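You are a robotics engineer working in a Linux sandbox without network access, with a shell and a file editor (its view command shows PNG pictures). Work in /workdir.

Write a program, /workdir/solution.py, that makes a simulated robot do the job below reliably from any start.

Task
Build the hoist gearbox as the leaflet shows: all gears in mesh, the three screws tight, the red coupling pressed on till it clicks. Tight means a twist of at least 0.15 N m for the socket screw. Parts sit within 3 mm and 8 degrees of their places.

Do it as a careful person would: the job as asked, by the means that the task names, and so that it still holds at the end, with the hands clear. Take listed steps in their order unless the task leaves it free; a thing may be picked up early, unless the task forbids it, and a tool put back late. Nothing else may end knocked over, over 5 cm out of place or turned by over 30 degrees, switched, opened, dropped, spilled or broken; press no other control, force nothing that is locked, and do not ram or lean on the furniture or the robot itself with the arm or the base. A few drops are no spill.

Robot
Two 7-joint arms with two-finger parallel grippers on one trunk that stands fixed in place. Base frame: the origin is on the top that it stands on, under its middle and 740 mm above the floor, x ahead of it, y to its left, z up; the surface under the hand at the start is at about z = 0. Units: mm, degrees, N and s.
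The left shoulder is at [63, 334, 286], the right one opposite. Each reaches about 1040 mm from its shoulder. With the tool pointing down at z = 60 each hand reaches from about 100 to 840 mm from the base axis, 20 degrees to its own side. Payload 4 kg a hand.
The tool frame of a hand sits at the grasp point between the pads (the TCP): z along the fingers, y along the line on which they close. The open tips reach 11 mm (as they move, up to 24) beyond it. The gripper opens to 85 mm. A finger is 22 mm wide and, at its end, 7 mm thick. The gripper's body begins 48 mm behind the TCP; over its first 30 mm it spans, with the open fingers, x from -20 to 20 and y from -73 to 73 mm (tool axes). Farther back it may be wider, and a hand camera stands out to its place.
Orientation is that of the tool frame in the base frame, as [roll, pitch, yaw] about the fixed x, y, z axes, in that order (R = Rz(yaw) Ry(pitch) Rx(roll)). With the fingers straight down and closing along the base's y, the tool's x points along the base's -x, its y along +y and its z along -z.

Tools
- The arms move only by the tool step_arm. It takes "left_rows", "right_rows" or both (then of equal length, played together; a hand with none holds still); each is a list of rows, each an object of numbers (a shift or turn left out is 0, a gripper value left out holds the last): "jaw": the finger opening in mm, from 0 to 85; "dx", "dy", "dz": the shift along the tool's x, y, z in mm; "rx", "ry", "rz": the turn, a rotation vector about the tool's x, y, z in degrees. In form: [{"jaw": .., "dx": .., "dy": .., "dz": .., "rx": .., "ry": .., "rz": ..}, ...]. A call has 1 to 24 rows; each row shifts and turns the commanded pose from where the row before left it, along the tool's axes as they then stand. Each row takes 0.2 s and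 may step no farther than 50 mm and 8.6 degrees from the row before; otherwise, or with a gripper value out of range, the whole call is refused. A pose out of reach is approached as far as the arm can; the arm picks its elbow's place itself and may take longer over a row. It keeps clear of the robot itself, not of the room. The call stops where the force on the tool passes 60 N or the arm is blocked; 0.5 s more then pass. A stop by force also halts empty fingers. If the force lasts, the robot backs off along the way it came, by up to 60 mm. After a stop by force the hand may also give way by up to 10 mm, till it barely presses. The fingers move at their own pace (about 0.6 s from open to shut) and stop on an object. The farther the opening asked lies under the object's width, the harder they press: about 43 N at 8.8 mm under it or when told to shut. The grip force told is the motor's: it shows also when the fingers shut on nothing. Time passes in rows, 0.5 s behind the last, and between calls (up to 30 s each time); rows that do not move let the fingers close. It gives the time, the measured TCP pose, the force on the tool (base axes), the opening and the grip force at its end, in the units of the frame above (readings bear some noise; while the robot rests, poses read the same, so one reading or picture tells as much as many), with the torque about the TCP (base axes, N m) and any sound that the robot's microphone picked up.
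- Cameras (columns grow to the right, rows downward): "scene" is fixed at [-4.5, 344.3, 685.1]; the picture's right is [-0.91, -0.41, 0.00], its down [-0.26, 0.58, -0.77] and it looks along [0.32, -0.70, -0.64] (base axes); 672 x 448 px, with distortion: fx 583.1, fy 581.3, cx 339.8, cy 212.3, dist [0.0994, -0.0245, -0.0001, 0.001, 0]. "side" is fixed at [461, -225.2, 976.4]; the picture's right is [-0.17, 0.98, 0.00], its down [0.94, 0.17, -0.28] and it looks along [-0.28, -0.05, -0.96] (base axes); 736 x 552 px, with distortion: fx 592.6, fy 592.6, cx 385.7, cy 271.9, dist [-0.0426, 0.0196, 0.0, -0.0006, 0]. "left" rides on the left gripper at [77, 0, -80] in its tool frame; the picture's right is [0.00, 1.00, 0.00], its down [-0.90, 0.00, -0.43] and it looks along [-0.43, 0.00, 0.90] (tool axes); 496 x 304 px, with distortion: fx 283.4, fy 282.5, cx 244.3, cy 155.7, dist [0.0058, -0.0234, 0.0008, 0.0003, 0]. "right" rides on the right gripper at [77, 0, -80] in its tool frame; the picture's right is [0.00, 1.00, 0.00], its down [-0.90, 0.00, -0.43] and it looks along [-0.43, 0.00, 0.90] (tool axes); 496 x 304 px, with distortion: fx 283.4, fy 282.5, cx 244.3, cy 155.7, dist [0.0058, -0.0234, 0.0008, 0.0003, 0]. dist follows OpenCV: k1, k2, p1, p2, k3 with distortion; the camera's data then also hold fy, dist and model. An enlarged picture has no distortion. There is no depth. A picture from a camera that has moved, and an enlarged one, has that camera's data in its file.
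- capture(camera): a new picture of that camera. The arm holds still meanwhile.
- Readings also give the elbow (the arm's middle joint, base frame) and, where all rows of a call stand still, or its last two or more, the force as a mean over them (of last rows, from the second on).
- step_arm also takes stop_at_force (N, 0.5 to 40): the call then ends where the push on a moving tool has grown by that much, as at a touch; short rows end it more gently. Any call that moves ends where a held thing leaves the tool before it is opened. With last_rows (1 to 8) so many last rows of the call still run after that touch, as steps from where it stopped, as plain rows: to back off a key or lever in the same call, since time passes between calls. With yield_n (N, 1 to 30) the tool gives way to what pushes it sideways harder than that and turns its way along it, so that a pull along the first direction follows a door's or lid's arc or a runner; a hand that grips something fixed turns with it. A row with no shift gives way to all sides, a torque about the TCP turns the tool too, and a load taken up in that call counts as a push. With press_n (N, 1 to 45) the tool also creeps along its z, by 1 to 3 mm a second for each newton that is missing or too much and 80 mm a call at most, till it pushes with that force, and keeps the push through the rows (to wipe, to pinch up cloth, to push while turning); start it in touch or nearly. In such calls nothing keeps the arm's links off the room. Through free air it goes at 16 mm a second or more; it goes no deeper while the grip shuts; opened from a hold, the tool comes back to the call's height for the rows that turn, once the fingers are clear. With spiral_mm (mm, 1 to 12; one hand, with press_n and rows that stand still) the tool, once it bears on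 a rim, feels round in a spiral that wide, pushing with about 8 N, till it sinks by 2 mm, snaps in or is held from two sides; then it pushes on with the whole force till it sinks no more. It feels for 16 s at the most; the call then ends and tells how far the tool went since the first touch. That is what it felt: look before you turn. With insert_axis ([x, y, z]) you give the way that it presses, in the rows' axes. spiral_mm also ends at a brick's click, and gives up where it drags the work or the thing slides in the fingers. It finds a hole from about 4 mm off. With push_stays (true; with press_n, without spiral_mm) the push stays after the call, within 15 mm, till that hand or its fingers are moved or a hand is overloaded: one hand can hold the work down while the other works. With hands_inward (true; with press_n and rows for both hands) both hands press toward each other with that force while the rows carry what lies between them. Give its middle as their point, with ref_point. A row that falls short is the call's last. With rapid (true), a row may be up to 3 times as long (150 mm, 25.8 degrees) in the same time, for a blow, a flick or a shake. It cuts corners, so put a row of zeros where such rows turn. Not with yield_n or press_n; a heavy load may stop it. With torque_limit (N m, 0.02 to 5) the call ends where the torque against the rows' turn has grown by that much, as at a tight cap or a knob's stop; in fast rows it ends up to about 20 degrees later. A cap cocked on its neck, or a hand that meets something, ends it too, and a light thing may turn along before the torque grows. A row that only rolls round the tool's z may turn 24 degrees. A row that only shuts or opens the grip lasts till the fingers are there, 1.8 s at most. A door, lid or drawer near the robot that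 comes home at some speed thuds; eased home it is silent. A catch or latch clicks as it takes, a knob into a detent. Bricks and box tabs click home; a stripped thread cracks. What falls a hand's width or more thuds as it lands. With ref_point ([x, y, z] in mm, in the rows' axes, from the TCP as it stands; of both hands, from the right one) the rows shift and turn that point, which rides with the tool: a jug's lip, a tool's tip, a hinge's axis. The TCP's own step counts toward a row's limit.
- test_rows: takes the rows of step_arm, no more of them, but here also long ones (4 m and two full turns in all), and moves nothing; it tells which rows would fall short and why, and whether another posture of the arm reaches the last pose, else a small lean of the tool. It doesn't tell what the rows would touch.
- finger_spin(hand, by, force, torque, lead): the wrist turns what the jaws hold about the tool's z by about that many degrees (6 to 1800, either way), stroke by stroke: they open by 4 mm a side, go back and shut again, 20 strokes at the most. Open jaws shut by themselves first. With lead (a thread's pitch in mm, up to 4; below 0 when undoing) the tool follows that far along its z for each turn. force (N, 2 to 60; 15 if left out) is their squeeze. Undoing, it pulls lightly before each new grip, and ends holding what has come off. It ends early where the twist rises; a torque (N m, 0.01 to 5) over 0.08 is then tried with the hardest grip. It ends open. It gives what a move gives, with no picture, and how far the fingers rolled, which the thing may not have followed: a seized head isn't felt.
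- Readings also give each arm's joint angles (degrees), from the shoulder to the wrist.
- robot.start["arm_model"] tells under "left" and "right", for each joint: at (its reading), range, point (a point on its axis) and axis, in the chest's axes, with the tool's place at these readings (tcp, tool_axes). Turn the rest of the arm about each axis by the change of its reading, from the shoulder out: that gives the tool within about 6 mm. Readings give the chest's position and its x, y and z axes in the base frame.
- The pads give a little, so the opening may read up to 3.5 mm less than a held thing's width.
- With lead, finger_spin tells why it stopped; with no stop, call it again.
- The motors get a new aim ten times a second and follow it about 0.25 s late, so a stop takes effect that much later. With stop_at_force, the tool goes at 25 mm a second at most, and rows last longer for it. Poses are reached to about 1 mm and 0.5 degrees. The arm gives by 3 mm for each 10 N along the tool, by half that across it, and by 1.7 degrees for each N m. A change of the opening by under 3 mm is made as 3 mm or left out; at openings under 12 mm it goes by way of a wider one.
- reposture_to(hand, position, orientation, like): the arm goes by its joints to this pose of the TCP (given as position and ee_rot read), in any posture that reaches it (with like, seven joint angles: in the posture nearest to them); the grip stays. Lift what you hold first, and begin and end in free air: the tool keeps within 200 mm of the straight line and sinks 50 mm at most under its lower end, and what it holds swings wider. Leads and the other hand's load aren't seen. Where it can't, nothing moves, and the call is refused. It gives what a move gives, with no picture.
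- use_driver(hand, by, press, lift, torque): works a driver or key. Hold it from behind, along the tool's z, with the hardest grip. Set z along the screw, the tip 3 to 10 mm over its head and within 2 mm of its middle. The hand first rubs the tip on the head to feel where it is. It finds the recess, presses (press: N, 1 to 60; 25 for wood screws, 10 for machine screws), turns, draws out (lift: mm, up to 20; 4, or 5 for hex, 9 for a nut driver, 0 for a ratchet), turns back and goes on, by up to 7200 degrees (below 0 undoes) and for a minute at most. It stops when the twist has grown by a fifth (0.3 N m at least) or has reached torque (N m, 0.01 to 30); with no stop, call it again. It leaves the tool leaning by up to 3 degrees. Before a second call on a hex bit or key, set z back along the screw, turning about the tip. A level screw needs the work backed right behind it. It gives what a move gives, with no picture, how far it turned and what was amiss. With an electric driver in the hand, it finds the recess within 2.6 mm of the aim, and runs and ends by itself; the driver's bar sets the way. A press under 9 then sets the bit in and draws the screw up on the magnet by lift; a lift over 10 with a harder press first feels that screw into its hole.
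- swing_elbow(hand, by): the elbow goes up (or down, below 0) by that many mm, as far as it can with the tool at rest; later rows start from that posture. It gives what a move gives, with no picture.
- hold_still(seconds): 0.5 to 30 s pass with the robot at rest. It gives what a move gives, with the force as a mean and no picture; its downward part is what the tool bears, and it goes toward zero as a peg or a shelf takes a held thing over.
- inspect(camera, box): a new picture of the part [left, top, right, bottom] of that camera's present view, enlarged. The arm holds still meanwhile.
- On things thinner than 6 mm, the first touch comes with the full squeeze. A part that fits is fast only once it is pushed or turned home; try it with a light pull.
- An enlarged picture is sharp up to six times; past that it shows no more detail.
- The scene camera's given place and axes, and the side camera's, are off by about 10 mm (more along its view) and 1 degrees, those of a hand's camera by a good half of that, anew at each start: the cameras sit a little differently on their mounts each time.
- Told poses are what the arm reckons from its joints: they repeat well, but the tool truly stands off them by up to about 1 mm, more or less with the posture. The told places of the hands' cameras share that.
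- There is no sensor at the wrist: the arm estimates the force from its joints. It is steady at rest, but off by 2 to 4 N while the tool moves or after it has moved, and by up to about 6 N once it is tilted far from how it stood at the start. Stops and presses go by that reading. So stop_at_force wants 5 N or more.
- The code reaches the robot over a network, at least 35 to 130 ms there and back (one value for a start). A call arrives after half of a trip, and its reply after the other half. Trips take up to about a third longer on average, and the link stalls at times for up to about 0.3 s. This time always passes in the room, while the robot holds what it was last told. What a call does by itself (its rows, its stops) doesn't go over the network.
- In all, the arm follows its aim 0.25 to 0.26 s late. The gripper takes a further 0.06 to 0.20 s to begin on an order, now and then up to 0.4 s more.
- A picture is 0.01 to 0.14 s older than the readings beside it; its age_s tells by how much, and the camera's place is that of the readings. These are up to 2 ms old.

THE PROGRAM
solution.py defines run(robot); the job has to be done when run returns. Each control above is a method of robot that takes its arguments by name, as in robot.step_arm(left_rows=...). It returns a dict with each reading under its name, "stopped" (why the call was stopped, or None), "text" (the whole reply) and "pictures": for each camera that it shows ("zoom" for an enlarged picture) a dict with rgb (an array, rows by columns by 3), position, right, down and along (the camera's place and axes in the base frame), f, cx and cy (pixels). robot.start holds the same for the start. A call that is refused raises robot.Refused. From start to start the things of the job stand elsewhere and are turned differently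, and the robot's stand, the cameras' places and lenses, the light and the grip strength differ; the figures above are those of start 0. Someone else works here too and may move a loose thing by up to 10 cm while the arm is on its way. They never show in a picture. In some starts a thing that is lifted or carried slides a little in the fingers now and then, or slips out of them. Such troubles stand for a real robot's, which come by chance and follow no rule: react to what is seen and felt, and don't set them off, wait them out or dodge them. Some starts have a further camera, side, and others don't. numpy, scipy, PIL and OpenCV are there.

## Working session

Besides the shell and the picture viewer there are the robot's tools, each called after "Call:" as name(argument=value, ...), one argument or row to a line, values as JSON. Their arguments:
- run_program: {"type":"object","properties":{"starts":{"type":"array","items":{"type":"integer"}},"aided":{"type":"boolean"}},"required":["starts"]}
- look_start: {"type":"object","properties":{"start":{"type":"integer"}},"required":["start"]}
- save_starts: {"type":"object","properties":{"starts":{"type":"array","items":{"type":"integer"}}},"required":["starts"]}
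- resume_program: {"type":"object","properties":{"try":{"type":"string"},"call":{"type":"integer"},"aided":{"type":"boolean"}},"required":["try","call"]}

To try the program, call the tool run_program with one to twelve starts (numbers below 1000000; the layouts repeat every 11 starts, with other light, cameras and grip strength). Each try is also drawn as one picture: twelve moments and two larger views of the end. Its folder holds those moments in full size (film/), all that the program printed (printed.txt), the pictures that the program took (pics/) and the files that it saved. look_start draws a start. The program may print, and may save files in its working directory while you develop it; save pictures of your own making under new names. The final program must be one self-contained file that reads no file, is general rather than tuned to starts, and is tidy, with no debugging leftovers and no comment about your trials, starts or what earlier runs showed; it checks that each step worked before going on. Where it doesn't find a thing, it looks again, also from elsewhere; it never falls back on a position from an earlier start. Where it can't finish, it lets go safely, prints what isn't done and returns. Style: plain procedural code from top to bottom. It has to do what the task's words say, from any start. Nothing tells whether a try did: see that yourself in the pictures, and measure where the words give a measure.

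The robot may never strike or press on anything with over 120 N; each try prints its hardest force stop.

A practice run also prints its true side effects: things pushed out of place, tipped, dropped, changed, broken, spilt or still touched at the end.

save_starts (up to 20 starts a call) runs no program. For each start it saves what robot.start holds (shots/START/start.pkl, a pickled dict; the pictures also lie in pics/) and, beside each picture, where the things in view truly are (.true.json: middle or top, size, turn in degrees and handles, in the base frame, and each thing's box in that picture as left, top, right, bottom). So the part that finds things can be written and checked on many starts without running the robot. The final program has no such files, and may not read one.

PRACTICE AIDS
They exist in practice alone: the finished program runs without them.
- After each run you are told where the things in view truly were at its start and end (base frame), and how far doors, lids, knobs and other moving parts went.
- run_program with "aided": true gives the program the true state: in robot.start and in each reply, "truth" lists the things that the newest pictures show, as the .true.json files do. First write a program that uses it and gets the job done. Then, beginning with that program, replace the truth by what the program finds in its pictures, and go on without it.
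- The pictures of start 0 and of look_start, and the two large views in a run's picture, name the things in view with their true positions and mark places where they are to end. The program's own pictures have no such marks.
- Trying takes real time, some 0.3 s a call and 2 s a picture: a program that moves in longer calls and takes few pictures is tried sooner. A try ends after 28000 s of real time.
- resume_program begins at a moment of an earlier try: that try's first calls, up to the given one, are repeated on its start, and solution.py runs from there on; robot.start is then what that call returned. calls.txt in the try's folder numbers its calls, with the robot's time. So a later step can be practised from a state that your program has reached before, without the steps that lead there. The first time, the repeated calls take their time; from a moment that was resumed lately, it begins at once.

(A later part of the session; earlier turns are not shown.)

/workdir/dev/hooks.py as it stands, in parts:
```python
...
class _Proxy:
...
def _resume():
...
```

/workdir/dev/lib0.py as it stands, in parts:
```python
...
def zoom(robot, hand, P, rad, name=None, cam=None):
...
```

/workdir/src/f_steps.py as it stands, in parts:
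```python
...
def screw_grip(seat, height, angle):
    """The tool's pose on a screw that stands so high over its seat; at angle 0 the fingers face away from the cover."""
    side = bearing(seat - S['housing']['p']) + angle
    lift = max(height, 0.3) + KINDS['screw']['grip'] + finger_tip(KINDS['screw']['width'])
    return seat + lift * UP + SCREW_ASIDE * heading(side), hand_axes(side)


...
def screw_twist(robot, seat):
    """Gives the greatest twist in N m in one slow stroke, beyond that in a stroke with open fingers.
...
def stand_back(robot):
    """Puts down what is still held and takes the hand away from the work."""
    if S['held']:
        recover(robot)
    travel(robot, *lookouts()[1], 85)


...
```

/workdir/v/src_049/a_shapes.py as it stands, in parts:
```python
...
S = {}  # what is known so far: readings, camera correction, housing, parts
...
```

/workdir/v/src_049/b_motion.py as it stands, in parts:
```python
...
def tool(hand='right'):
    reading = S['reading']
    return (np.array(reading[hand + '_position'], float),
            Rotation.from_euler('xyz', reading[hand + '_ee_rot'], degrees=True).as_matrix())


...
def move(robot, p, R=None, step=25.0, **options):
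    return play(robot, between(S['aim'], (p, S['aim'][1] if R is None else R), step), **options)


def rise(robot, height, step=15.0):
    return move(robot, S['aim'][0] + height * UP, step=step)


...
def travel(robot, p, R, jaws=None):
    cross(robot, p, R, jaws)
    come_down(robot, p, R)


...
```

Call:
run_program(
  starts=[105,106,107,108,109,110,111,112,113,114,115,116],
)

```text
start 105: the program ran to its end; ended at 1318 s after 663 calls; force stops 0; side effects: none; picture: runs/049_start105/film.png
truly, at the start (base frame, mm): bronze bush middle [220.0, -187.0, 8.0], turned -61.0 degrees; bronze bush middle [212.0, -313.0, 8.0], turned -87.0 degrees; bronze bush middle [217.0, -274.0, 8.0], turned -80.0 degrees; bronze bush middle [157.0, -269.0, 8.0], turned -55.0 degrees; planet gear middle [76.0, -102.0, 8.0], turned -121.0 degrees; planet gear middle [117.0, -191.0, 8.0], turned -41.0 degrees; planet gear middle [182.0, -363.0, 8.0], turned -98.0 degrees; sun gear shaft middle [193.0, -501.0, 38.0], turned -89.0 degrees; ring gear middle [361.0, -486.0, 9.0], turned -90.0 degrees; gearbox cover middle [384.0, -280.0, 27.0], turned -30.0 degrees; socket screw middle [395.0, -35.0, 22.0], turned -90.0 degrees; socket screw middle [395.0, -75.0, 22.0], turned -90.0 degrees; socket screw middle [395.0, -115.0, 22.0], turned -90.0 degrees; drive coupling middle [155.0, -424.0, 15.0], turned -107.0 degrees; hex key middle [455.0, -75.0, 13.0], turned -90.0 degrees; thrust washer middle [420.0, 145.0, 12.0], turned -90.0 degrees
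truly, at the end (base frame, mm): bronze bush middle [255.0, -90.0, 24.0], turned -133.0 degrees; bronze bush middle [238.0, -61.0, 24.0], turned -18.0 degrees; bronze bush middle [289.0, -90.0, 24.0], turned -29.0 degrees; bronze bush middle [238.0, -119.0, 24.0], turned -32.0 degrees; planet gear middle [289.0, -89.0, 24.0], turned -102.0 degrees; planet gear middle [239.0, -60.0, 25.0], turned -54.0 degrees; planet gear middle [239.0, -119.0, 24.0], turned -30.0 degrees; sun gear shaft middle [255.0, -90.0, 54.0], turned 6.0 degrees; ring gear middle [256.0, -90.0, 25.0], turned -2.0 degrees; gearbox cover middle [243.0, -90.0, 43.0], turned -90.0 degrees; socket screw middle [297.0, -18.0, 28.0], turned -92.0 degrees; socket screw middle [172.0, -90.0, 28.0], turned 24.0 degrees; socket screw middle [297.0, -162.0, 28.0], turned 159.0 degrees; drive coupling middle [255.0, -90.0, 91.0], turned 0.0 degrees; leaflet middle [584.0, -215.0, 133.0], turned -90.0 degrees; hex key middle [455.0, -75.0, 13.0], turned -90.0 degrees
A try at fit_bush went wrong: it is no longer where it was.
The gearbox is built.

start 106: the program ran to its end; ended at 1722 s after 827 calls; force stops 0; side effects: none; picture: runs/049_start106/film.png
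truly, at the start (base frame, mm): bronze bush middle [175.0, -223.0, 8.0], turned -116.0 degrees; bronze bush middle [251.0, -205.0, 8.0], turned -97.0 degrees; bronze bush middle [247.0, -307.0, 8.0], turned -115.0 degrees; bronze bush middle [280.0, -409.0, 8.0], turned -111.0 degrees; planet gear middle [111.0, -146.0, 8.0], turned -67.0 degrees; planet gear middle [187.0, -302.0, 8.0], turned -44.0 degrees; planet gear middle [171.0, -409.0, 8.0], turned -54.0 degrees; sun gear shaft middle [81.0, -452.0, 38.0], turned -71.0 degrees; ring gear middle [402.0, -449.0, 9.0], turned -88.0 degrees; gearbox cover middle [384.0, -280.0, 27.0], turned -30.0 degrees; socket screw middle [395.0, -35.0, 22.0], turned -90.0 degrees; socket screw middle [395.0, -75.0, 22.0], turned -90.0 degrees; socket screw middle [395.0, -115.0, 22.0], turned -90.0 degrees; drive coupling middle [238.0, -455.0, 15.0], turned -119.0 degrees; leaflet middle [584.0, -215.0, 133.0], turned -90.0 degrees; hex key middle [455.0, -75.0, 13.0], turned -90.0 degrees
truly, at the end (base frame, mm): bronze bush middle [238.0, -119.0, 24.0], turned -106.0 degrees; bronze bush middle [289.0, -90.0, 24.0], turned -86.0 degrees; bronze bush middle [238.0, -61.0, 24.0], turned -54.0 degrees; bronze bush middle [255.0, -90.0, 24.0], turned -73.0 degrees; planet gear middle [289.0, -89.0, 24.0], turned -86.0 degrees; planet gear middle [238.0, -61.0, 24.0], turned 33.0 degrees; planet gear middle [238.0, -118.0, 24.0], turned 33.0 degrees; sun gear shaft middle [255.0, -90.0, 54.0], turned 49.0 degrees; ring gear middle [254.0, -90.0, 25.0], turned -14.0 degrees; gearbox cover middle [243.0, -90.0, 43.0], turned -90.0 degrees; socket screw middle [297.0, -18.0, 28.0], turned -94.0 degrees; socket screw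 middle [296.0, -162.0, 28.0], turned 122.0 degrees; socket screw middle [172.0, -90.0, 28.0], turned 37.0 degrees; drive coupling middle [255.0, -89.0, 91.0], turned 1.0 degrees; leaflet middle [584.0, -215.0, 133.0], turned -90.0 degrees; hex key middle [455.0, -75.0, 13.0], turned -90.0 degrees
A try at fit_planet went wrong: it slipped out of the fingers.
A try at fit_planet went wrong: it slipped out of the fingers.
A try at fit_planet went wrong: it has slid in the fingers.
A try at fit_screw went wrong: it has slid in the fingers.
A try at fit_screw went wrong: it slipped out of the fingers.
A try at fit_screw went wrong: the grip missed.
The gearbox is built.

start 107: the program ran to its end; ended at 1964 s after 908 calls; force stops 0; side effects: none; picture: runs/049_start107/film.png
truly, at the start (base frame, mm): bronze bush middle [347.0, -148.0, 8.0], turned -74.0 degrees; bronze bush middle [261.0, -264.0, 8.0], turned -118.0 degrees; bronze bush middle [166.0, -335.0, 8.0], turned -62.0 degrees; bronze bush middle [230.0, -303.0, 8.0], turned -108.0 degrees; planet gear middle [106.0, -127.0, 8.0], turned -97.0 degrees; planet gear middle [70.0, -235.0, 8.0], turned -65.0 degrees; planet gear middle [165.0, -266.0, 8.0], turned -57.0 degrees; sun gear shaft middle [201.0, -507.0, 38.0], turned -101.0 degrees; ring gear middle [360.0, -459.0, 9.0], turned -89.0 degrees; gearbox cover middle [384.0, -280.0, 27.0], turned -30.0 degrees; socket screw middle [395.0, -35.0, 22.0], turned -90.0 degrees; socket screw middle [395.0, -75.0, 22.0], turned -90.0 degrees; socket screw middle [395.0, -115.0, 22.0], turned -90.0 degrees; drive coupling middle [208.0, -438.0, 15.0], turned -87.0 degrees; hex key middle [455.0, -75.0, 13.0], turned -90.0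 degrees; leaflet middle [588.0, -230.0, 133.0], turned -90.0 degrees
truly, at the end (base frame, mm): bronze bush middle [255.0, -90.0, 24.0], turned -61.0 degrees; bronze bush middle [289.0, -90.0, 24.0], turned -59.0 degrees; bronze bush middle [238.0, -119.0, 24.0], turned -53.0 degrees; bronze bush middle [238.0, -60.0, 24.0], turned -6.0 degrees; planet gear middle [289.0, -90.0, 24.0], turned -87.0 degrees; planet gear middle [238.0, -119.0, 24.0], turned -111.0 degrees; planet gear middle [238.0, -60.0, 24.0], turned -63.0 degrees; ring gear middle [256.0, -90.0, 25.0], turned -14.0 degrees; gearbox cover middle [243.0, -90.0, 43.0], turned -90.0 degrees; socket screw middle [297.0, -162.0, 28.0], turned 85.0 degrees; socket screw middle [297.0, -18.0, 28.0], turned -94.0 degrees; socket screw middle [172.0, -90.0, 28.0], turned 38.0 degrees; drive coupling middle [255.0, -90.0, 91.0], turned 1.0 degrees; leaflet middle [588.0, -230.0, 133.0], turned -90.0 degrees; hex key middle [455.0, -75.0, 13.0], turned -90.0 degrees; brake disc middle [390.0, 530.0, 10.0], turned -70.0 degrees
A try at fit_bush went wrong: it slipped out of the fingers.
A try at fit_ring went wrong: it has slid in the fingers.
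A try at fit_ring went wrong: it slipped out of the fingers.
A try at fit_planet went wrong: it slipped out of the fingers.
A try at fit_planet went wrong: it slipped out of the fingers.
A try at fit_screw went wrong: it is not in its hole.
The gearbox is built.

start 108: the program ran to its end; ended at 1220 s after 595 calls; force stops 0; side effects: none; picture: runs/049_start108/film.png
truly, at the start (base frame, mm): bronze bush middle [260.0, -233.0, 8.0], turned -93.0 degrees; bronze bush middle [207.0, -280.0, 8.0], turned -85.0 degrees; bronze bush middle [259.0, -332.0, 8.0], turned -60.0 degrees; bronze bush middle [259.0, -412.0, 8.0], turned -93.0 degrees; planet gear middle [129.0, -220.0, 8.0], turned -85.0 degrees; planet gear middle [201.0, -204.0, 8.0], turned -84.0 degrees; planet gear middle [178.0, -330.0, 8.0], turned -76.0 degrees; sun gear shaft middle [92.0, -451.0, 38.0], turned -113.0 degrees; ring gear middle [363.0, -491.0, 9.0], turned -90.0 degrees; gearbox cover middle [384.0, -280.0, 27.0], turned -30.0 degrees; socket screw middle [395.0, -35.0, 22.0], turned -90.0 degrees; socket screw middle [395.0, -75.0, 22.0], turned -90.0 degrees; socket screw middle [395.0, -115.0, 22.0], turned -90.0 degrees; drive coupling middle [204.0, -419.0, 15.0], turned -58.0 degrees; leaflet middle [584.0, -215.0, 133.0], turned -90.0 degrees; hex key middle [455.0, -75.0, 13.0], turned -90.0 degrees
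truly, at the end (base frame, mm): bronze bush middle [255.0, -90.0, 24.0], turned -83.0 degrees; bronze bush middle [238.0, -119.0, 24.0], turned -59.0 degrees; bronze bush middle [238.0, -61.0, 24.0], turned 20.0 degrees; bronze bush middle [288.0, -90.0, 24.0], turned -32.0 degrees; planet gear middle [238.0, -60.0, 24.0], turned -86.0 degrees; planet gear middle [289.0, -90.0, 24.0], turned -87.0 degrees; planet gear middle [238.0, -119.0, 24.0], turned -39.0 degrees; ring gear middle [256.0, -90.0, 25.0], turned -5.0 degrees; gearbox cover middle [243.0, -90.0, 43.0], turned -90.0 degrees; socket screw middle [297.0, -18.0, 28.0], turned -92.0 degrees; socket screw middle [172.0, -90.0, 28.0], turned 6.0 degrees; socket screw middle [296.0, -162.0, 28.0], turned 155.0 degrees; drive coupling middle [255.0, -89.0, 91.0], turned -2.0 degrees; leaflet middle [584.0, -215.0, 133.0], turned -90.0 degrees; hex key middle [455.0, -75.0, 13.0], turned -90.0 degrees; brake disc middle [390.0, 530.0, 10.0], turned -70.0 degrees
The gearbox is built.

start 109: the program ran to its end; ended at 1260 s after 604 calls; force stops 0; side effects: none; picture: runs/049_start109/film.png
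truly, at the start (base frame, mm): bronze bush middle [262.0, -236.0, 8.0], turned -71.0 degrees; bronze bush middle [235.0, -284.0, 8.0], turned -80.0 degrees; bronze bush middle [260.0, -327.0, 8.0], turned -88.0 degrees; bronze bush middle [220.0, -380.0, 8.0], turned -100.0 degrees; planet gear middle [208.0, -218.0, 8.0], turned -73.0 degrees; planet gear middle [131.0, -242.0, 8.0], turned -57.0 degrees; planet gear middle [174.0, -323.0, 8.0], turned -59.0 degrees; sun gear shaft middle [109.0, -415.0, 38.0], turned -123.0 degrees; ring gear middle [360.0, -448.0, 9.0], turned -91.0 degrees; gearbox cover middle [384.0, -280.0, 27.0], turned -30.0 degrees; socket screw middle [395.0, -35.0, 22.0], turned -90.0 degrees; socket screw middle [395.0, -75.0, 22.0], turned -90.0 degrees; socket screw middle [395.0, -115.0, 22.0], turned -90.0 degrees; drive coupling middle [245.0, -471.0, 15.0], turned -54.0 degrees; hex key middle [455.0, -75.0, 13.0], turned -90.0 degrees; leaflet middle [584.0, -195.0, 133.0], turned -90.0 degrees
truly, at the end (base frame, mm): bronze bush middle [255.0, -90.0, 24.0], turned -13.0 degrees; bronze bush middle [238.0, -61.0, 24.0], turned 30.0 degrees; bronze bush middle [289.0, -90.0, 24.0], turned -47.0 degrees; bronze bush middle [238.0, -119.0, 24.0], turned 10.0 degrees; planet gear middle [289.0, -90.0, 24.0], turned -62.0 degrees; planet gear middle [238.0, -119.0, 24.0], turned -62.0 degrees; planet gear middle [238.0, -61.0, 24.0], turned 10.0 degrees; sun gear shaft middle [255.0, -90.0, 54.0], turned -13.0 degrees; ring gear middle [256.0, -90.0, 25.0], turned -14.0 degrees; gearbox cover middle [244.0, -90.0, 43.0], turned -90.0 degrees; socket screw middle [297.0, -18.0, 28.0], turned -111.0 degrees; socket screw middle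 [172.0, -90.0, 28.0], turned 22.0 degrees; socket screw middle [297.0, -162.0, 28.0], turned 127.0 degrees; drive coupling middle [255.0, -90.0, 91.0], turned -1.0 degrees; leaflet middle [584.0, -195.0, 133.0], turned -90.0 degrees; hex key middle [455.0, -75.0, 13.0], turned -90.0 degrees
The gearbox is built.

start 110: the program ran to its end; ended at 2015 s after 887 calls; force stops 0; side effects: none; picture: runs/049_start110/film.png
truly, at the start (base frame, mm): bronze bush middle [171.0, -205.0, 8.0], turned -59.0 degrees; bronze bush middle [225.0, -207.0, 8.0], turned -126.0 degrees; bronze bush middle [214.0, -304.0, 8.0], turned -116.0 degrees; bronze bush middle [222.0, -260.0, 8.0], turned -102.0 degrees; planet gear middle [136.0, -145.0, 8.0], turned -75.0 degrees; planet gear middle [135.0, -263.0, 8.0], turned -94.0 degrees; planet gear middle [179.0, -367.0, 8.0], turned -65.0 degrees; sun gear shaft middle [210.0, -486.0, 38.0], turned -81.0 degrees; ring gear middle [371.0, -463.0, 9.0], turned -82.0 degrees; gearbox cover middle [384.0, -280.0, 27.0], turned -30.0 degrees; socket screw middle [395.0, -35.0, 22.0], turned -90.0 degrees; socket screw middle [395.0, -75.0, 22.0], turned -90.0 degrees; socket screw middle [395.0, -115.0, 22.0], turned -90.0 degrees; drive coupling middle [266.0, -501.0, 15.0], turned -87.0 degrees; hex key middle [455.0, -75.0, 13.0], turned -90.0 degrees; thrust washer middle [420.0, 145.0, 12.0], turned -90.0 degrees
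truly, at the end (base frame, mm): bronze bush middle [238.0, -61.0, 24.0], turned -29.0 degrees; bronze bush middle [255.0, -90.0, 24.0], turned -154.0 degrees; bronze bush middle [238.0, -120.0, 24.0], turned -75.0 degrees; bronze bush middle [289.0, -90.0, 24.0], turned -71.0 degrees; planet gear middle [289.0, -90.0, 24.0], turned -100.0 degrees; planet gear middle [238.0, -119.0, 24.0], turned -100.0 degrees; planet gear middle [238.0, -60.0, 24.0], turned 19.0 degrees; sun gear shaft middle [255.0, -90.0, 54.0], turned 5.0 degrees; ring gear middle [256.0, -90.0, 25.0], turned -1.0 degrees; gearbox cover middle [244.0, -90.0, 43.0], turned -90.0 degrees; socket screw middle [296.0, -18.0, 28.0], turned -93.0 degrees; socket screw middle [296.0, -162.0, 28.0], turned -37.0 degrees; socket screw middle [172.0, -90.0, 28.0], turned -7.0 degrees; drive coupling middle [255.0, -90.0, 90.0], turned 0.0 degrees; leaflet middle [584.0, -215.0, 133.0], turned -90.0 degrees; hex key middle [455.0, -75.0, 13.0], turned -90.0 degrees
A try at fit_bush went wrong: the fingers met something.
A try at fit_sun went wrong: it has slid in the fingers.
A try at fit_screw went wrong: it slipped out of the fingers.
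A try at fit_screw went wrong: a screw was not found.
The gearbox is built.

start 111: the program ran to its end; ended at 1208 s after 588 calls; force stops 0; side effects: none; picture: runs/049_start111/film.png
truly, at the start (base frame, mm): bronze bush middle [334.0, -156.0, 8.0], turned -100.0 degrees; bronze bush middle [215.0, -190.0, 8.0], turned -82.0 degrees; bronze bush middle [132.0, -347.0, 8.0], turned -104.0 degrees; bronze bush middle [252.0, -342.0, 8.0], turned -84.0 degrees; planet gear middle [159.0, -160.0, 8.0], turned -67.0 degrees; planet gear middle [216.0, -269.0, 8.0], turned -93.0 degrees; planet gear middle [112.0, -250.0, 8.0], turned -92.0 degrees; sun gear shaft middle [188.0, -477.0, 38.0], turned -126.0 degrees; ring gear middle [383.0, -460.0, 9.0], turned -93.0 degrees; gearbox cover middle [384.0, -280.0, 27.0], turned -30.0 degrees; socket screw middle [395.0, -35.0, 22.0], turned -90.0 degrees; socket screw middle [395.0, -75.0, 22.0], turned -90.0 degrees; socket screw middle [395.0, -115.0, 22.0], turned -90.0 degrees; drive coupling middle [267.0, -500.0, 15.0], turned -84.0 degrees; leaflet middle [584.0, -215.0, 133.0], turned -90.0 degrees; hex key middle [455.0, -75.0, 13.0], turned -90.0 degrees
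truly, at the end (base frame, mm): bronze bush middle [255.0, -90.0, 24.0], turned -109.0 degrees; bronze bush middle [288.0, -90.0, 24.0], turned -81.0 degrees; bronze bush middle [238.0, -119.0, 24.0], turned -44.0 degrees; bronze bush middle [238.0, -61.0, 24.0], turned -13.0 degrees; planet gear middle [289.0, -90.0, 24.0], turned -85.0 degrees; planet gear middle [238.0, -60.0, 24.0], turned -62.0 degrees; planet gear middle [238.0, -119.0, 24.0], turned -110.0 degrees; sun gear shaft middle [255.0, -90.0, 54.0], turned -44.0 degrees; ring gear middle [255.0, -90.0, 25.0], turned -13.0 degrees; gearbox cover middle [244.0, -90.0, 43.0], turned -90.0 degrees; socket screw middle [297.0, -18.0, 28.0], turned -106.0 degrees; socket screw middle [172.0, -90.0, 28.0], turned 24.0 degrees; socket screw middle [297.0, -162.0, 28.0], turned 155.0 degrees; drive coupling middle [255.0, -90.0, 91.0], turned 0.0 degrees; leaflet middle [584.0, -215.0, 133.0], turned -90.0 degrees; hex key middle [455.0, -75.0, 13.0], turned -90.0 degrees
The gearbox is built.

start 112: the program ran to its end; ended at 1399 s after 680 calls; force stops 0; side effects: none; picture: runs/049_start112/film.png
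truly, at the start (base frame, mm): bronze bush middle [252.0, -228.0, 8.0], turned -101.0 degrees; bronze bush middle [144.0, -215.0, 8.0], turned -67.0 degrees; bronze bush middle [233.0, -333.0, 8.0], turned -88.0 degrees; bronze bush middle [231.0, -376.0, 8.0], turned -120.0 degrees; planet gear middle [77.0, -105.0, 8.0], turned -89.0 degrees; planet gear middle [199.0, -222.0, 8.0], turned -66.0 degrees; planet gear middle [181.0, -320.0, 8.0], turned -72.0 degrees; sun gear shaft middle [125.0, -476.0, 38.0], turned -109.0 degrees; ring gear middle [377.0, -463.0, 9.0], turned -103.0 degrees; gearbox cover middle [384.0, -280.0, 27.0], turned -30.0 degrees; socket screw middle [395.0, -35.0, 22.0], turned -90.0 degrees; socket screw middle [395.0, -75.0, 22.0], turned -90.0 degrees; socket screw middle [395.0, -115.0, 22.0], turned -90.0 degrees; drive coupling middle [232.0, -488.0, 15.0], turned -81.0 degrees; leaflet middle [586.0, -206.0, 133.0], turned -89.0 degrees; soldering iron lead middle [831.0, -59.0, 174.0]
truly, at the end (base frame, mm): bronze bush middle [255.0, -90.0, 24.0], turned -52.0 degrees; bronze bush middle [238.0, -120.0, 24.0], turned -18.0 degrees; bronze bush middle [238.0, -61.0, 24.0], turned -28.0 degrees; bronze bush middle [288.0, -90.0, 24.0], turned -57.0 degrees; planet gear middle [288.0, -90.0, 24.0], turned -109.0 degrees; planet gear middle [239.0, -61.0, 24.0], turned -37.0 degrees; planet gear middle [238.0, -120.0, 24.0], turned -38.0 degrees; sun gear shaft middle [255.0, -90.0, 54.0], turned 16.0 degrees; ring gear middle [256.0, -91.0, 25.0], turned -30.0 degrees; gearbox cover middle [243.0, -90.0, 43.0], turned -90.0 degrees; socket screw middle [296.0, -18.0, 28.0], turned -104.0 degrees; socket screw middle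 [172.0, -90.0, 28.0], turned 21.0 degrees; socket screw middle [296.0, -162.0, 28.0], turned 157.0 degrees; drive coupling middle [255.0, -90.0, 91.0], turned 1.0 degrees; leaflet middle [586.0, -206.0, 133.0], turned -89.0 degrees; hex key middle [455.0, -75.0, 13.0], turned -90.0 degrees
A try at fit_ring went wrong: it has slid in the fingers.
A try at fit_coupling went wrong: it slipped out of the fingers.
A try at fit_coupling went wrong: it is no longer where it was.
The gearbox is built.

start 113: the program ran to its end; ended at 1238 s after 611 calls; force stops 0; side effects: none; picture: runs/049_start113/film.png
truly, at the start (base frame, mm): bronze bush middle [174.0, -243.0, 8.0], turned -89.0 degrees; bronze bush middle [212.0, -237.0, 8.0], turned -118.0 degrees; bronze bush middle [209.0, -318.0, 8.0], turned -92.0 degrees; bronze bush middle [258.0, -355.0, 8.0], turned -75.0 degrees; planet gear middle [106.0, -130.0, 8.0], turned -117.0 degrees; planet gear middle [125.0, -206.0, 8.0], turned -84.0 degrees; planet gear middle [144.0, -302.0, 8.0], turned -91.0 degrees; ring gear middle [401.0, -485.0, 9.0], turned -94.0 degrees; gearbox cover middle [384.0, -280.0, 27.0], turned -30.0 degrees; socket screw middle [395.0, -35.0, 22.0], turned -90.0 degrees; socket screw middle [395.0, -75.0, 22.0], turned -90.0 degrees; socket screw middle [395.0, -115.0, 22.0], turned -90.0 degrees; drive coupling middle [275.0, -441.0, 15.0], turned -73.0 degrees; leaflet middle [584.0, -215.0, 133.0], turned -90.0 degrees; hex key middle [455.0, -75.0, 13.0], turned -90.0 degrees; soldering iron lead middle [831.0, -59.0, 174.0]
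truly, at the end (base frame, mm): bronze bush middle [238.0, -119.0, 24.0], turned -80.0 degrees; bronze bush middle [289.0, -90.0, 24.0], turned -105.0 degrees; bronze bush middle [238.0, -60.0, 24.0], turned -22.0 degrees; bronze bush middle [255.0, -90.0, 24.0], turned -8.0 degrees; planet gear middle [288.0, -90.0, 24.0], turned -158.0 degrees; planet gear middle [238.0, -60.0, 24.0], turned -86.0 degrees; planet gear middle [238.0, -119.0, 24.0], turned -86.0 degrees; ring gear middle [256.0, -90.0, 25.0], turned -13.0 degrees; gearbox cover middle [243.0, -90.0, 43.0], turned -90.0 degrees; socket screw middle [297.0, -18.0, 28.0], turned -108.0 degrees; socket screw middle [172.0, -90.0, 28.0], turned 27.0 degrees; socket screw middle [297.0, -162.0, 28.0], turned 160.0 degrees; drive coupling middle [255.0, -90.0, 91.0], turned 1.0 degrees; leaflet middle [584.0, -215.0, 133.0], turned -90.0 degrees; hex key middle [455.0, -75.0, 13.0], turned -90.0 degrees; wheel hub middle [400.0, 345.0, 34.0], turned -90.0 degrees
The gearbox is built.

start 114: the program ran to its end; ended at 1319 s after 646 calls; force stops 0; side effects: none; picture: runs/049_start114/film.png
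truly, at the start (base frame, mm): bronze bush middle [182.0, -167.0, 8.0], turned -115.0 degrees; bronze bush middle [158.0, -299.0, 8.0], turned -71.0 degrees; bronze bush middle [252.0, -332.0, 8.0], turned -69.0 degrees; bronze bush middle [259.0, -395.0, 8.0], turned -102.0 degrees; planet gear middle [83.0, -121.0, 8.0], turned -54.0 degrees; planet gear middle [212.0, -243.0, 8.0], turned -83.0 degrees; planet gear middle [204.0, -389.0, 8.0], turned -62.0 degrees; sun gear shaft middle [207.0, -499.0, 38.0], turned -78.0 degrees; ring gear middle [386.0, -459.0, 9.0], turned -94.0 degrees; gearbox cover middle [384.0, -280.0, 27.0], turned -30.0 degrees; socket screw middle [395.0, -35.0, 22.0], turned -90.0 degrees; socket screw middle [395.0, -75.0, 22.0], turned -90.0 degrees; socket screw middle [395.0, -115.0, 22.0], turned -90.0 degrees; drive coupling middle [150.0, -469.0, 15.0], turned -119.0 degrees; hex key middle [455.0, -75.0, 13.0], turned -90.0 degrees; thrust washer middle [420.0, 145.0, 12.0], turned -90.0 degrees
truly, at the end (base frame, mm): bronze bush middle [255.0, -90.0, 24.0], turned -95.0 degrees; bronze bush middle [238.0, -119.0, 24.0], turned -40.0 degrees; bronze bush middle [289.0, -90.0, 24.0], turned 150.0 degrees; bronze bush middle [238.0, -61.0, 24.0], turned -25.0 degrees; planet gear middle [289.0, -90.0, 24.0], turned -87.0 degrees; planet gear middle [238.0, -60.0, 24.0], turned -63.0 degrees; planet gear middle [238.0, -119.0, 24.0], turned 8.0 degrees; sun gear shaft middle [255.0, -89.0, 54.0], turned 18.0 degrees; ring gear middle [255.0, -90.0, 25.0], turned -14.0 degrees; gearbox cover middle [243.0, -90.0, 43.0], turned -90.0 degrees; socket screw middle [296.0, -18.0, 28.0], turned -112.0 degrees; socket screw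 middle [172.0, -90.0, 28.0], turned 8.0 degrees; socket screw middle [297.0, -162.0, 28.0], turned 159.0 degrees; drive coupling middle [255.0, -89.0, 91.0], turned 0.0 degrees; leaflet middle [584.0, -215.0, 133.0], turned -90.0 degrees; hex key middle [455.0, -75.0, 13.0], turned -90.0 degrees
A try at fit_bush went wrong: it is no longer where it was.
The gearbox is built.

start 115: the program ran to its end; ended at 1357 s after 626 calls; force stops 0; side effects: none; picture: runs/049_start115/film.png
truly, at the start (base frame, mm): bronze bush middle [217.0, -247.0, 8.0], turned -73.0 degrees; bronze bush middle [254.0, -261.0, 8.0], turned -115.0 degrees; bronze bush middle [192.0, -202.0, 8.0], turned -95.0 degrees; bronze bush middle [198.0, -395.0, 8.0], turned -95.0 degrees; planet gear middle [59.0, -104.0, 8.0], turned -76.0 degrees; planet gear middle [101.0, -235.0, 8.0], turned -91.0 degrees; planet gear middle [210.0, -333.0, 8.0], turned -65.0 degrees; sun gear shaft middle [91.0, -422.0, 38.0], turned -119.0 degrees; ring gear middle [403.0, -467.0, 9.0], turned -89.0 degrees; gearbox cover middle [384.0, -280.0, 27.0], turned -30.0 degrees; socket screw middle [395.0, -35.0, 22.0], turned -90.0 degrees; socket screw middle [395.0, -75.0, 22.0], turned -90.0 degrees; socket screw middle [395.0, -115.0, 22.0], turned -90.0 degrees; drive coupling middle [237.0, -497.0, 15.0], turned -65.0 degrees; leaflet middle [584.0, -215.0, 133.0], turned -90.0 degrees; hex key middle [455.0, -75.0, 13.0], turned -90.0 degrees
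truly, at the end (base frame, mm): bronze bush middle [238.0, -61.0, 24.0], turned -26.0 degrees; bronze bush middle [255.0, -90.0, 24.0], turned -97.0 degrees; bronze bush middle [289.0, -90.0, 24.0], turned -98.0 degrees; bronze bush middle [238.0, -119.0, 24.0], turned -20.0 degrees; planet gear middle [290.0, -90.0, 24.0], turned -62.0 degrees; planet gear middle [238.0, -119.0, 24.0], turned -108.0 degrees; planet gear middle [239.0, -60.0, 24.0], turned 10.0 degrees; sun gear shaft middle [255.0, -90.0, 54.0], turned -15.0 degrees; ring gear middle [256.0, -89.0, 25.0], turned -14.0 degrees; gearbox cover middle [244.0, -90.0, 43.0], turned -90.0 degrees; socket screw middle [296.0, -18.0, 28.0], turned -103.0 degrees; socket screw middle [172.0, -90.0, 28.0], turned 23.0 degrees; socket screw middle [297.0, -162.0, 28.0], turned 159.0 degrees; drive coupling middle [255.0, -90.0, 91.0], turned -1.0 degrees; leaflet middle [584.0, -215.0, 133.0], turned -90.0 degrees; hex key middle [455.0, -75.0, 13.0], turned -90.0 degrees
The gearbox is built.

start 116: the program ran to its end; ended at 1351 s after 652 calls; force stops 0; side effects: none; picture: runs/049_start116/film.png
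truly, at the start (base frame, mm): bronze bush middle [220.0, -187.0, 8.0], turned -61.0 degrees; bronze bush middle [212.0, -313.0, 8.0], turned -87.0 degrees; bronze bush middle [217.0, -274.0, 8.0], turned -80.0 degrees; bronze bush middle [157.0, -269.0, 8.0], turned -55.0 degrees; planet gear middle [76.0, -102.0, 8.0], turned -121.0 degrees; planet gear middle [117.0, -191.0, 8.0], turned -41.0 degrees; planet gear middle [182.0, -363.0, 8.0], turned -98.0 degrees; sun gear shaft middle [193.0, -501.0, 38.0], turned -89.0 degrees; ring gear middle [361.0, -486.0, 9.0], turned -90.0 degrees; gearbox cover middle [384.0, -280.0, 27.0], turned -30.0 degrees; socket screw middle [395.0, -35.0, 22.0], turned -90.0 degrees; socket screw middle [395.0, -75.0, 22.0], turned -90.0 degrees; socket screw middle [395.0, -115.0, 22.0], turned -90.0 degrees; drive coupling middle [155.0, -424.0, 15.0], turned -107.0 degrees; leaflet middle [584.0, -215.0, 133.0], turned -90.0 degrees; hex key middle [455.0, -75.0, 13.0], turned -90.0 degrees
truly, at the end (base frame, mm): bronze bush middle [255.0, -90.0, 24.0], turned 148.0 degrees; bronze bush middle [238.0, -61.0, 24.0], turned -46.0 degrees; bronze bush middle [289.0, -90.0, 24.0], turned -90.0 degrees; bronze bush middle [238.0, -119.0, 24.0], turned -74.0 degrees; planet gear middle [289.0, -90.0, 24.0], turned -102.0 degrees; planet gear middle [238.0, -60.0, 24.0], turned -54.0 degrees; planet gear middle [238.0, -119.0, 24.0], turned -30.0 degrees; sun gear shaft middle [255.0, -90.0, 54.0], turned 6.0 degrees; ring gear middle [255.0, -89.0, 25.0], turned -2.0 degrees; gearbox cover middle [243.0, -90.0, 43.0], turned -90.0 degrees; socket screw middle [297.0, -18.0, 28.0], turned -93.0 degrees; socket screw middle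 [172.0, -90.0, 28.0], turned 30.0 degrees; socket screw middle [296.0, -162.0, 28.0], turned 161.0 degrees; drive coupling middle [255.0, -90.0, 91.0], turned 0.0 degrees; leaflet middle [584.0, -215.0, 133.0], turned -90.0 degrees; hex key middle [455.0, -75.0, 13.0], turned -90.0 degrees
A try at fit_bush went wrong: the fingers met something.
The gearbox is built.
```

```bash
cd /workdir; ls runs/049_start107 runs/049_start107/film; ls runs/049_start107/pics | wc -l; ls runs/049_start107/pics | tail -4; cat dev/t_all.py; python3 - <<'EOF'
import cv2,numpy as np,glob
ims=[]
for s in range(105,117):
    im=cv2.imread(f'runs/049_start{s}/film.png')[600:,:640]
    im=cv2.resize(im,(480,300),interpolation=cv2.INTER_AREA); cv2.putText(im,str(s),(400,25),0,.8,(0,0,255),2); ims.append(im)
cv2.imwrite('v/ends049.png',np.vstack([np.hstack(ims[i:i+3]) for i in range(0,12,3)]))
EOF
```

```text
runs/049_start107:
calls.txt
film
film.png
pics
printed.txt
solution.py

runs/049_start107/film:
00_0s.png
01_60s.png
02_110s.png
03_172s.png
04_267s.png
05_422s.png
06_697s.png
07_865s.png
08_1070s.png
09_1328s.png
10_1653s.png
11_1964s.png
486
963_zoom.json
963_zoom.png
971_zoom.json
971_zoom.png
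_run = run
def run(robot):
    global get_ready, build
    robot = _Proxy(robot); t = _time.time()
    try:
        if _resume():
            S.setdefault('clicked', False)
            get_ready = lambda robot: None
            build = assemble
        _run(robot)
    except Exception:
        print(_tb.format_exc()[-400:])
    print(round(_time.time() - t), round(_time.process_time()))
```

View /workdir/v/ends049.png

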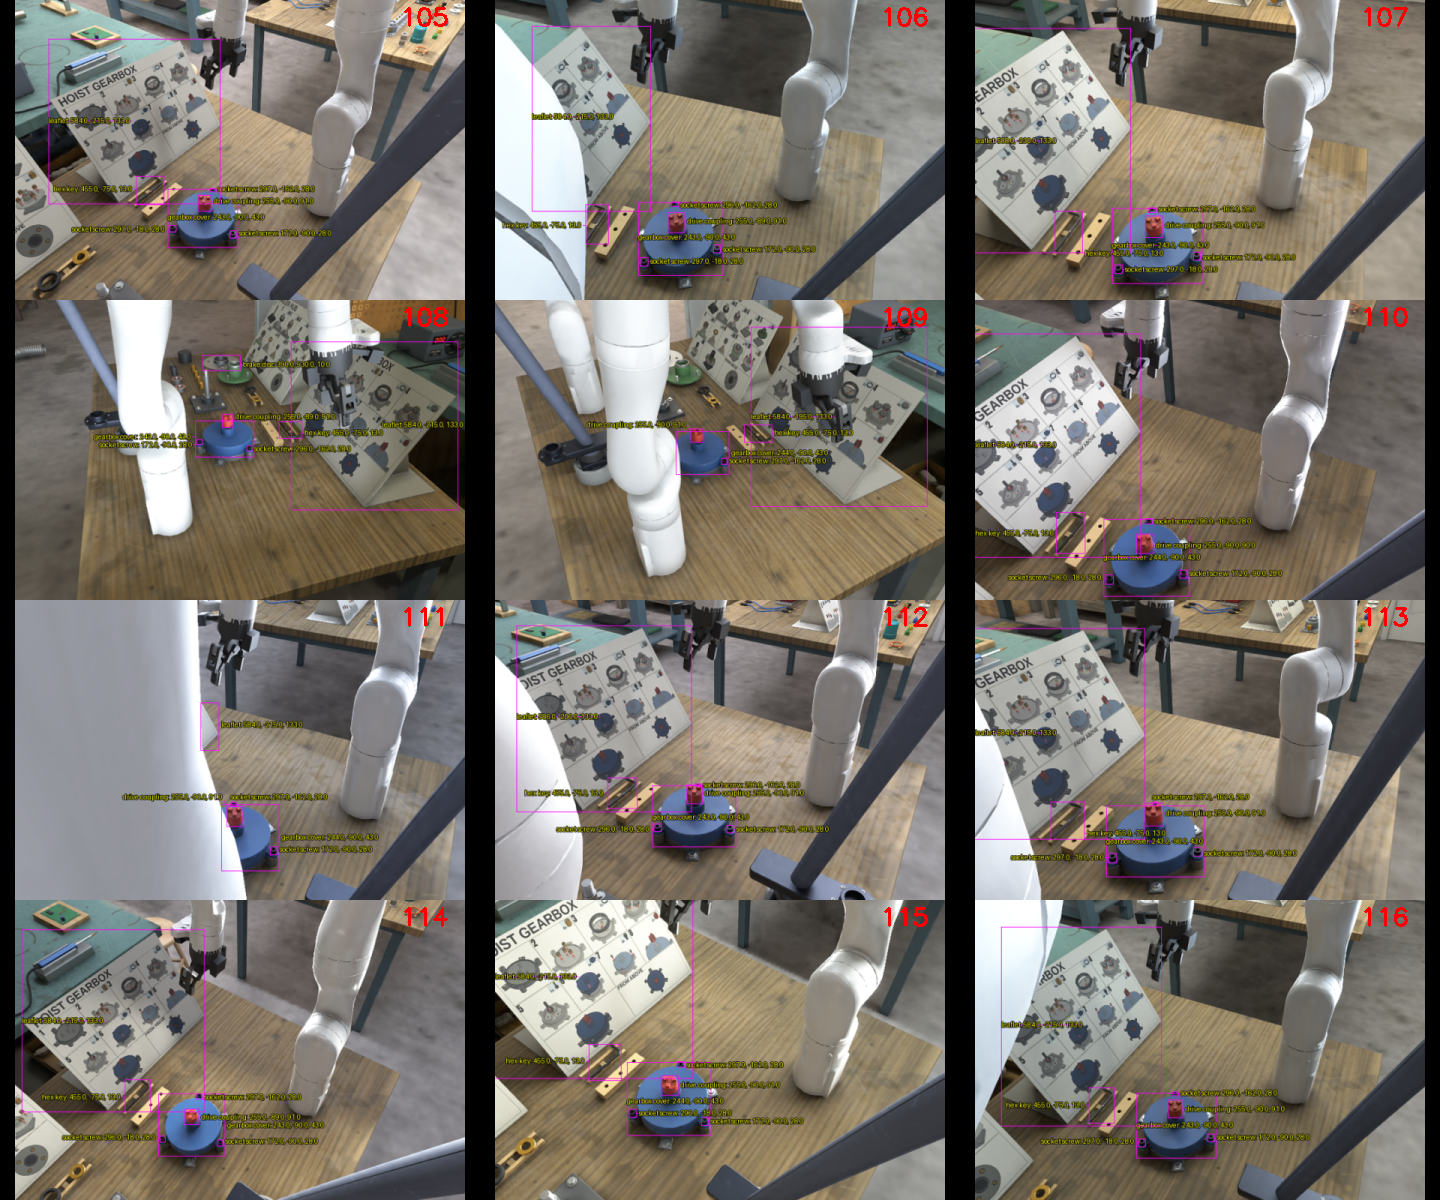

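```bash
cd /workdir && python3 - <<'EOF'
import cv2,numpy as np,glob,json
fs=sorted(glob.glob('runs/049_start107/pics/*zoom.png'),key=lambda f:int(f.split('/')[-1].split('_')[0]))
calls=[l.split() for l in open('runs/049_start107/calls.txt') if 'inspect' in l]
print(len(fs),len(calls))
ims=[]
for f,c in list(zip(fs,calls))[-52:-16]:
    im=cv2.resize(cv2.imread(f),(248,152),interpolation=cv2.INTER_AREA); cv2.putText(im,f'{f.split("/")[-1][:4]} c{c[0]} {c[1]}',(3,14),0,.45,(0,255,255),1); ims.append(im)
cv2.imwrite('v/m107.png',np.vstack([np.hstack(ims[i:i+6]) for i in range(0,36,6)]))
EOF
```

```text
239 239
```

View /workdir/v/m107.png

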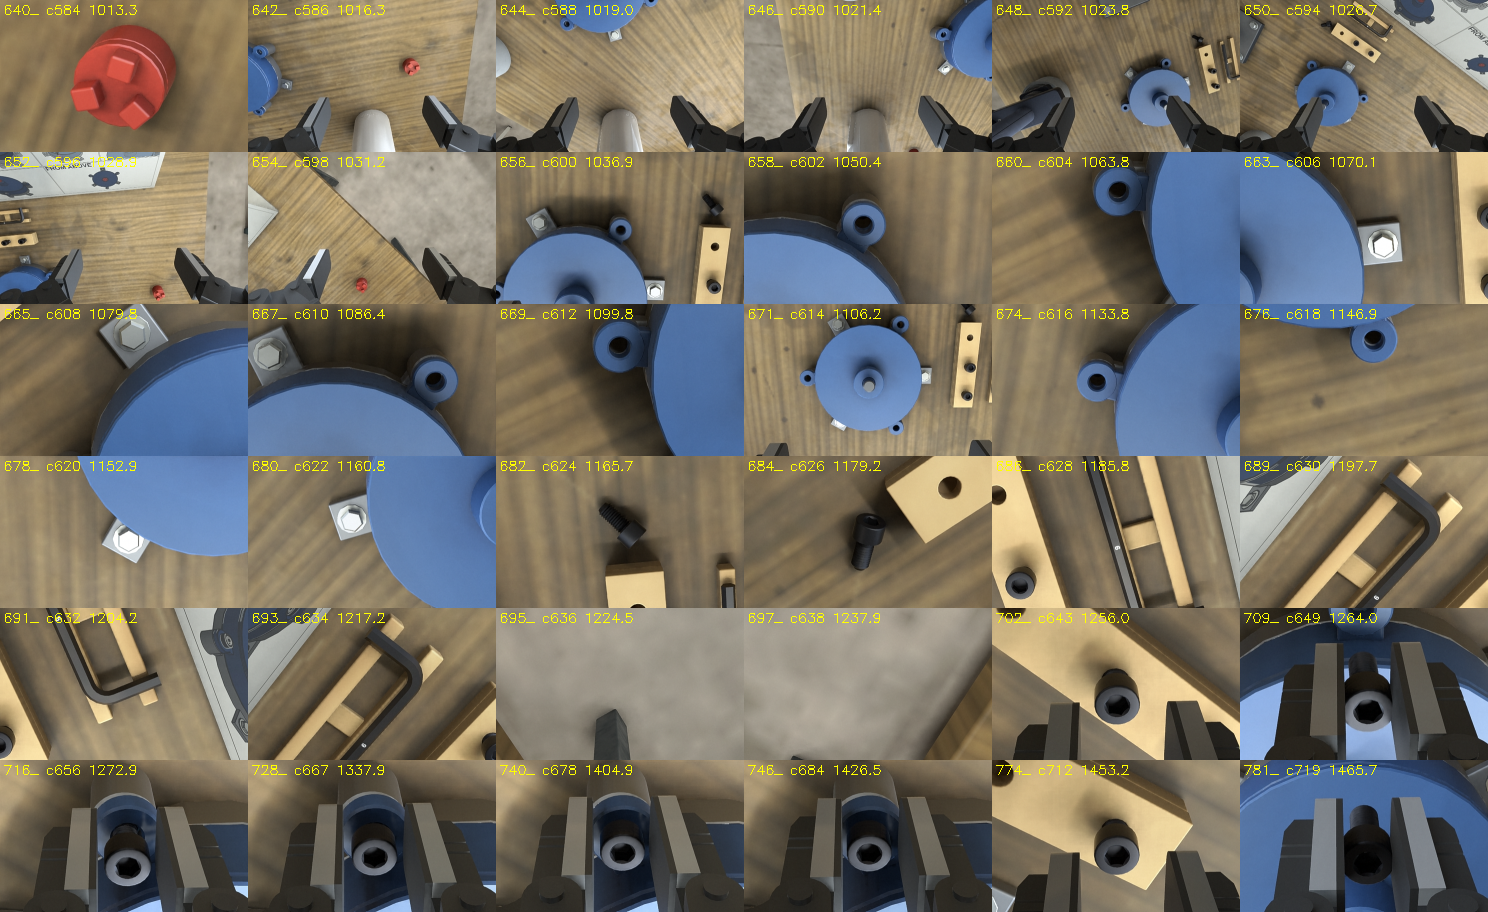

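```bash
cd /workdir && python3 - <<'EOF'
import cv2,numpy as np,glob,json
fs=sorted(glob.glob('runs/049_start107/pics/*zoom.png'),key=lambda f:int(f.split('/')[-1].split('_')[0]))
calls=[l.split() for l in open('runs/049_start107/calls.txt') if 'inspect' in l]
ims=[]
for f,c in list(zip(fs,calls))[-61:-52]:
    im=cv2.resize(cv2.imread(f),(496,304),interpolation=cv2.INTER_AREA); cv2.putText(im,f'{f.split("/")[-1][:4]} c{c[0]} {c[1]}',(3,14),0,.45,(0,255,255),1); ims.append(im)
cv2.imwrite('v/m107b.png',np.vstack([np.hstack(ims[i:i+3]) for i in range(0,9,3)]))
EOF
sed -n 556,582p runs/049_start107/calls.txt | tr '\n' ';'
```

```text
556 979.9 s step_arm;557 980.9 s step_arm;558 982.1 s step_arm;559 984.5 s step_arm;560 984.6 s inspect;561 986.3 s step_arm;562 987.7 s step_arm;563 989.2 s step_arm;564 990.6 s step_arm;565 992.0 s step_arm;566 993.5 s step_arm;567 995.3 s step_arm;568 996.8 s step_arm;569 997.9 s step_arm;570 998.0 s inspect;571 999.1 s step_arm;572 999.2 s inspect;573 1000.8 s step_arm;574 1002.5 s step_arm;575 1002.6 s inspect;576 1004.1 s step_arm;577 1005.1 s step_arm;578 1005.2 s inspect;579 1006.4 s inspect;580 1006.5 s inspect;581 1011.1 s step_arm;582 1012.1 s step_arm;
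```

View /workdir/v/m107b.png

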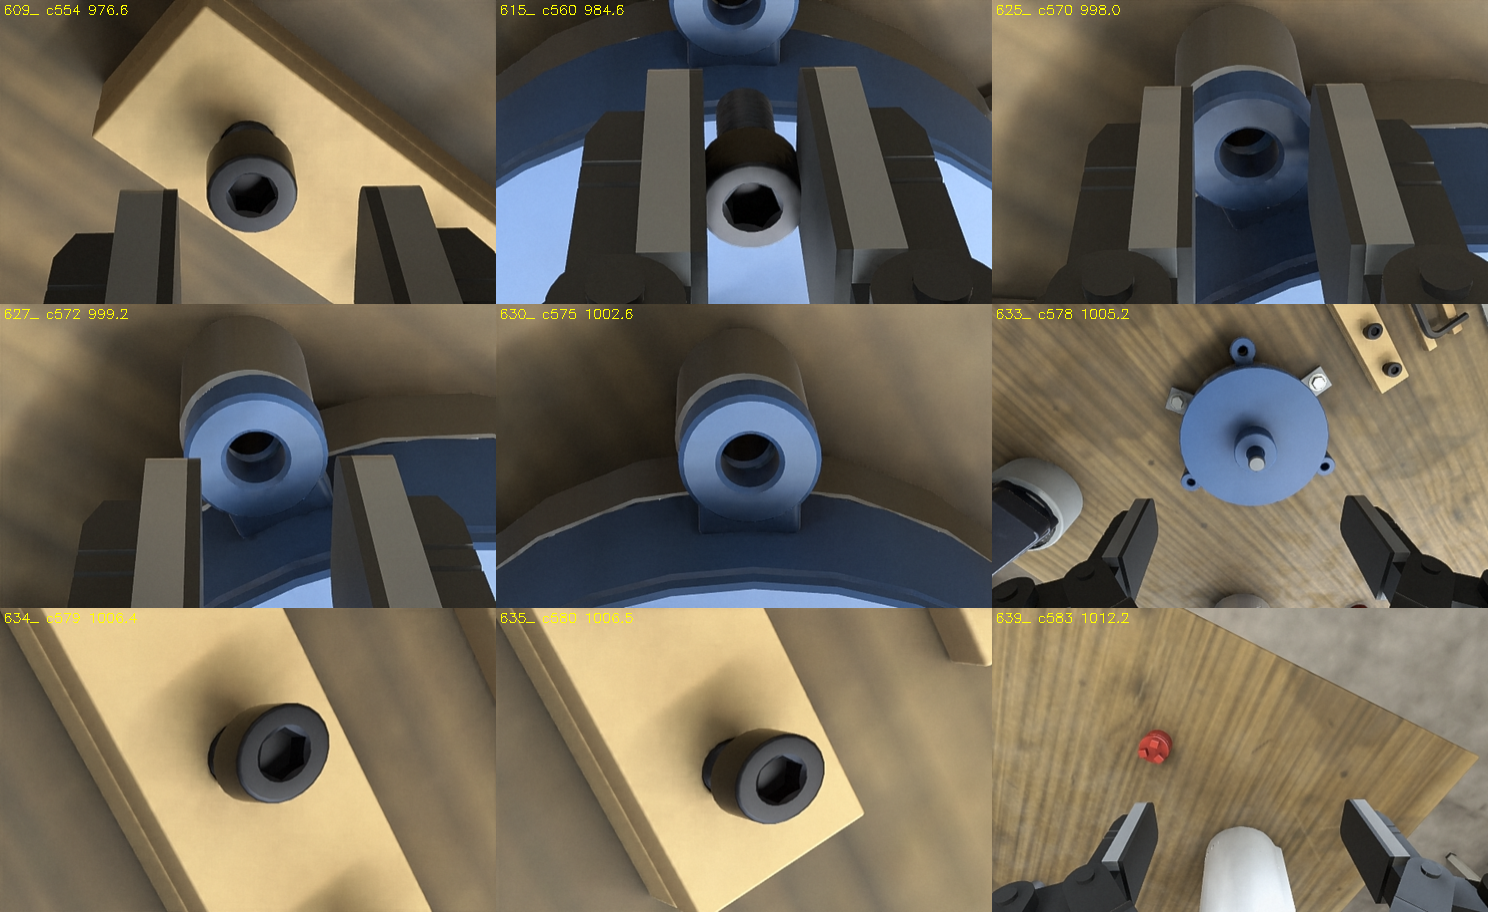

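```bash
cd /workdir && cat > solution.py <<'EOF'
def run(robot):
    print(robot.start['text'][-900:])
    robot.inspect(camera='right', box=[160, 30, 340, 140])
    robot.capture(camera='scene')
EOF
cat > dev/t_twist.py <<'EOF'
def run(robot):
    robot = _Proxy(robot)
    _resume()
    S['reading'] = robot.start; S['aim'] = tool()
    for seat in np.array([[296.6, -18, 16], [172, -90, 16], [296.6, -162, 16]]):
        travel(robot, *screw_grip(seat, 30, 0), 20)
        move(robot, *screw_grip(seat, 0, 0), step=5, stop_at_force=12)
        print(seat, [round(float(screw_twist(robot, seat)), 2) for _ in range(2)])
        rise(robot, 35)
    stand_back(robot)
    robot.capture(camera='scene')
EOF
```

```text
(no output)
```

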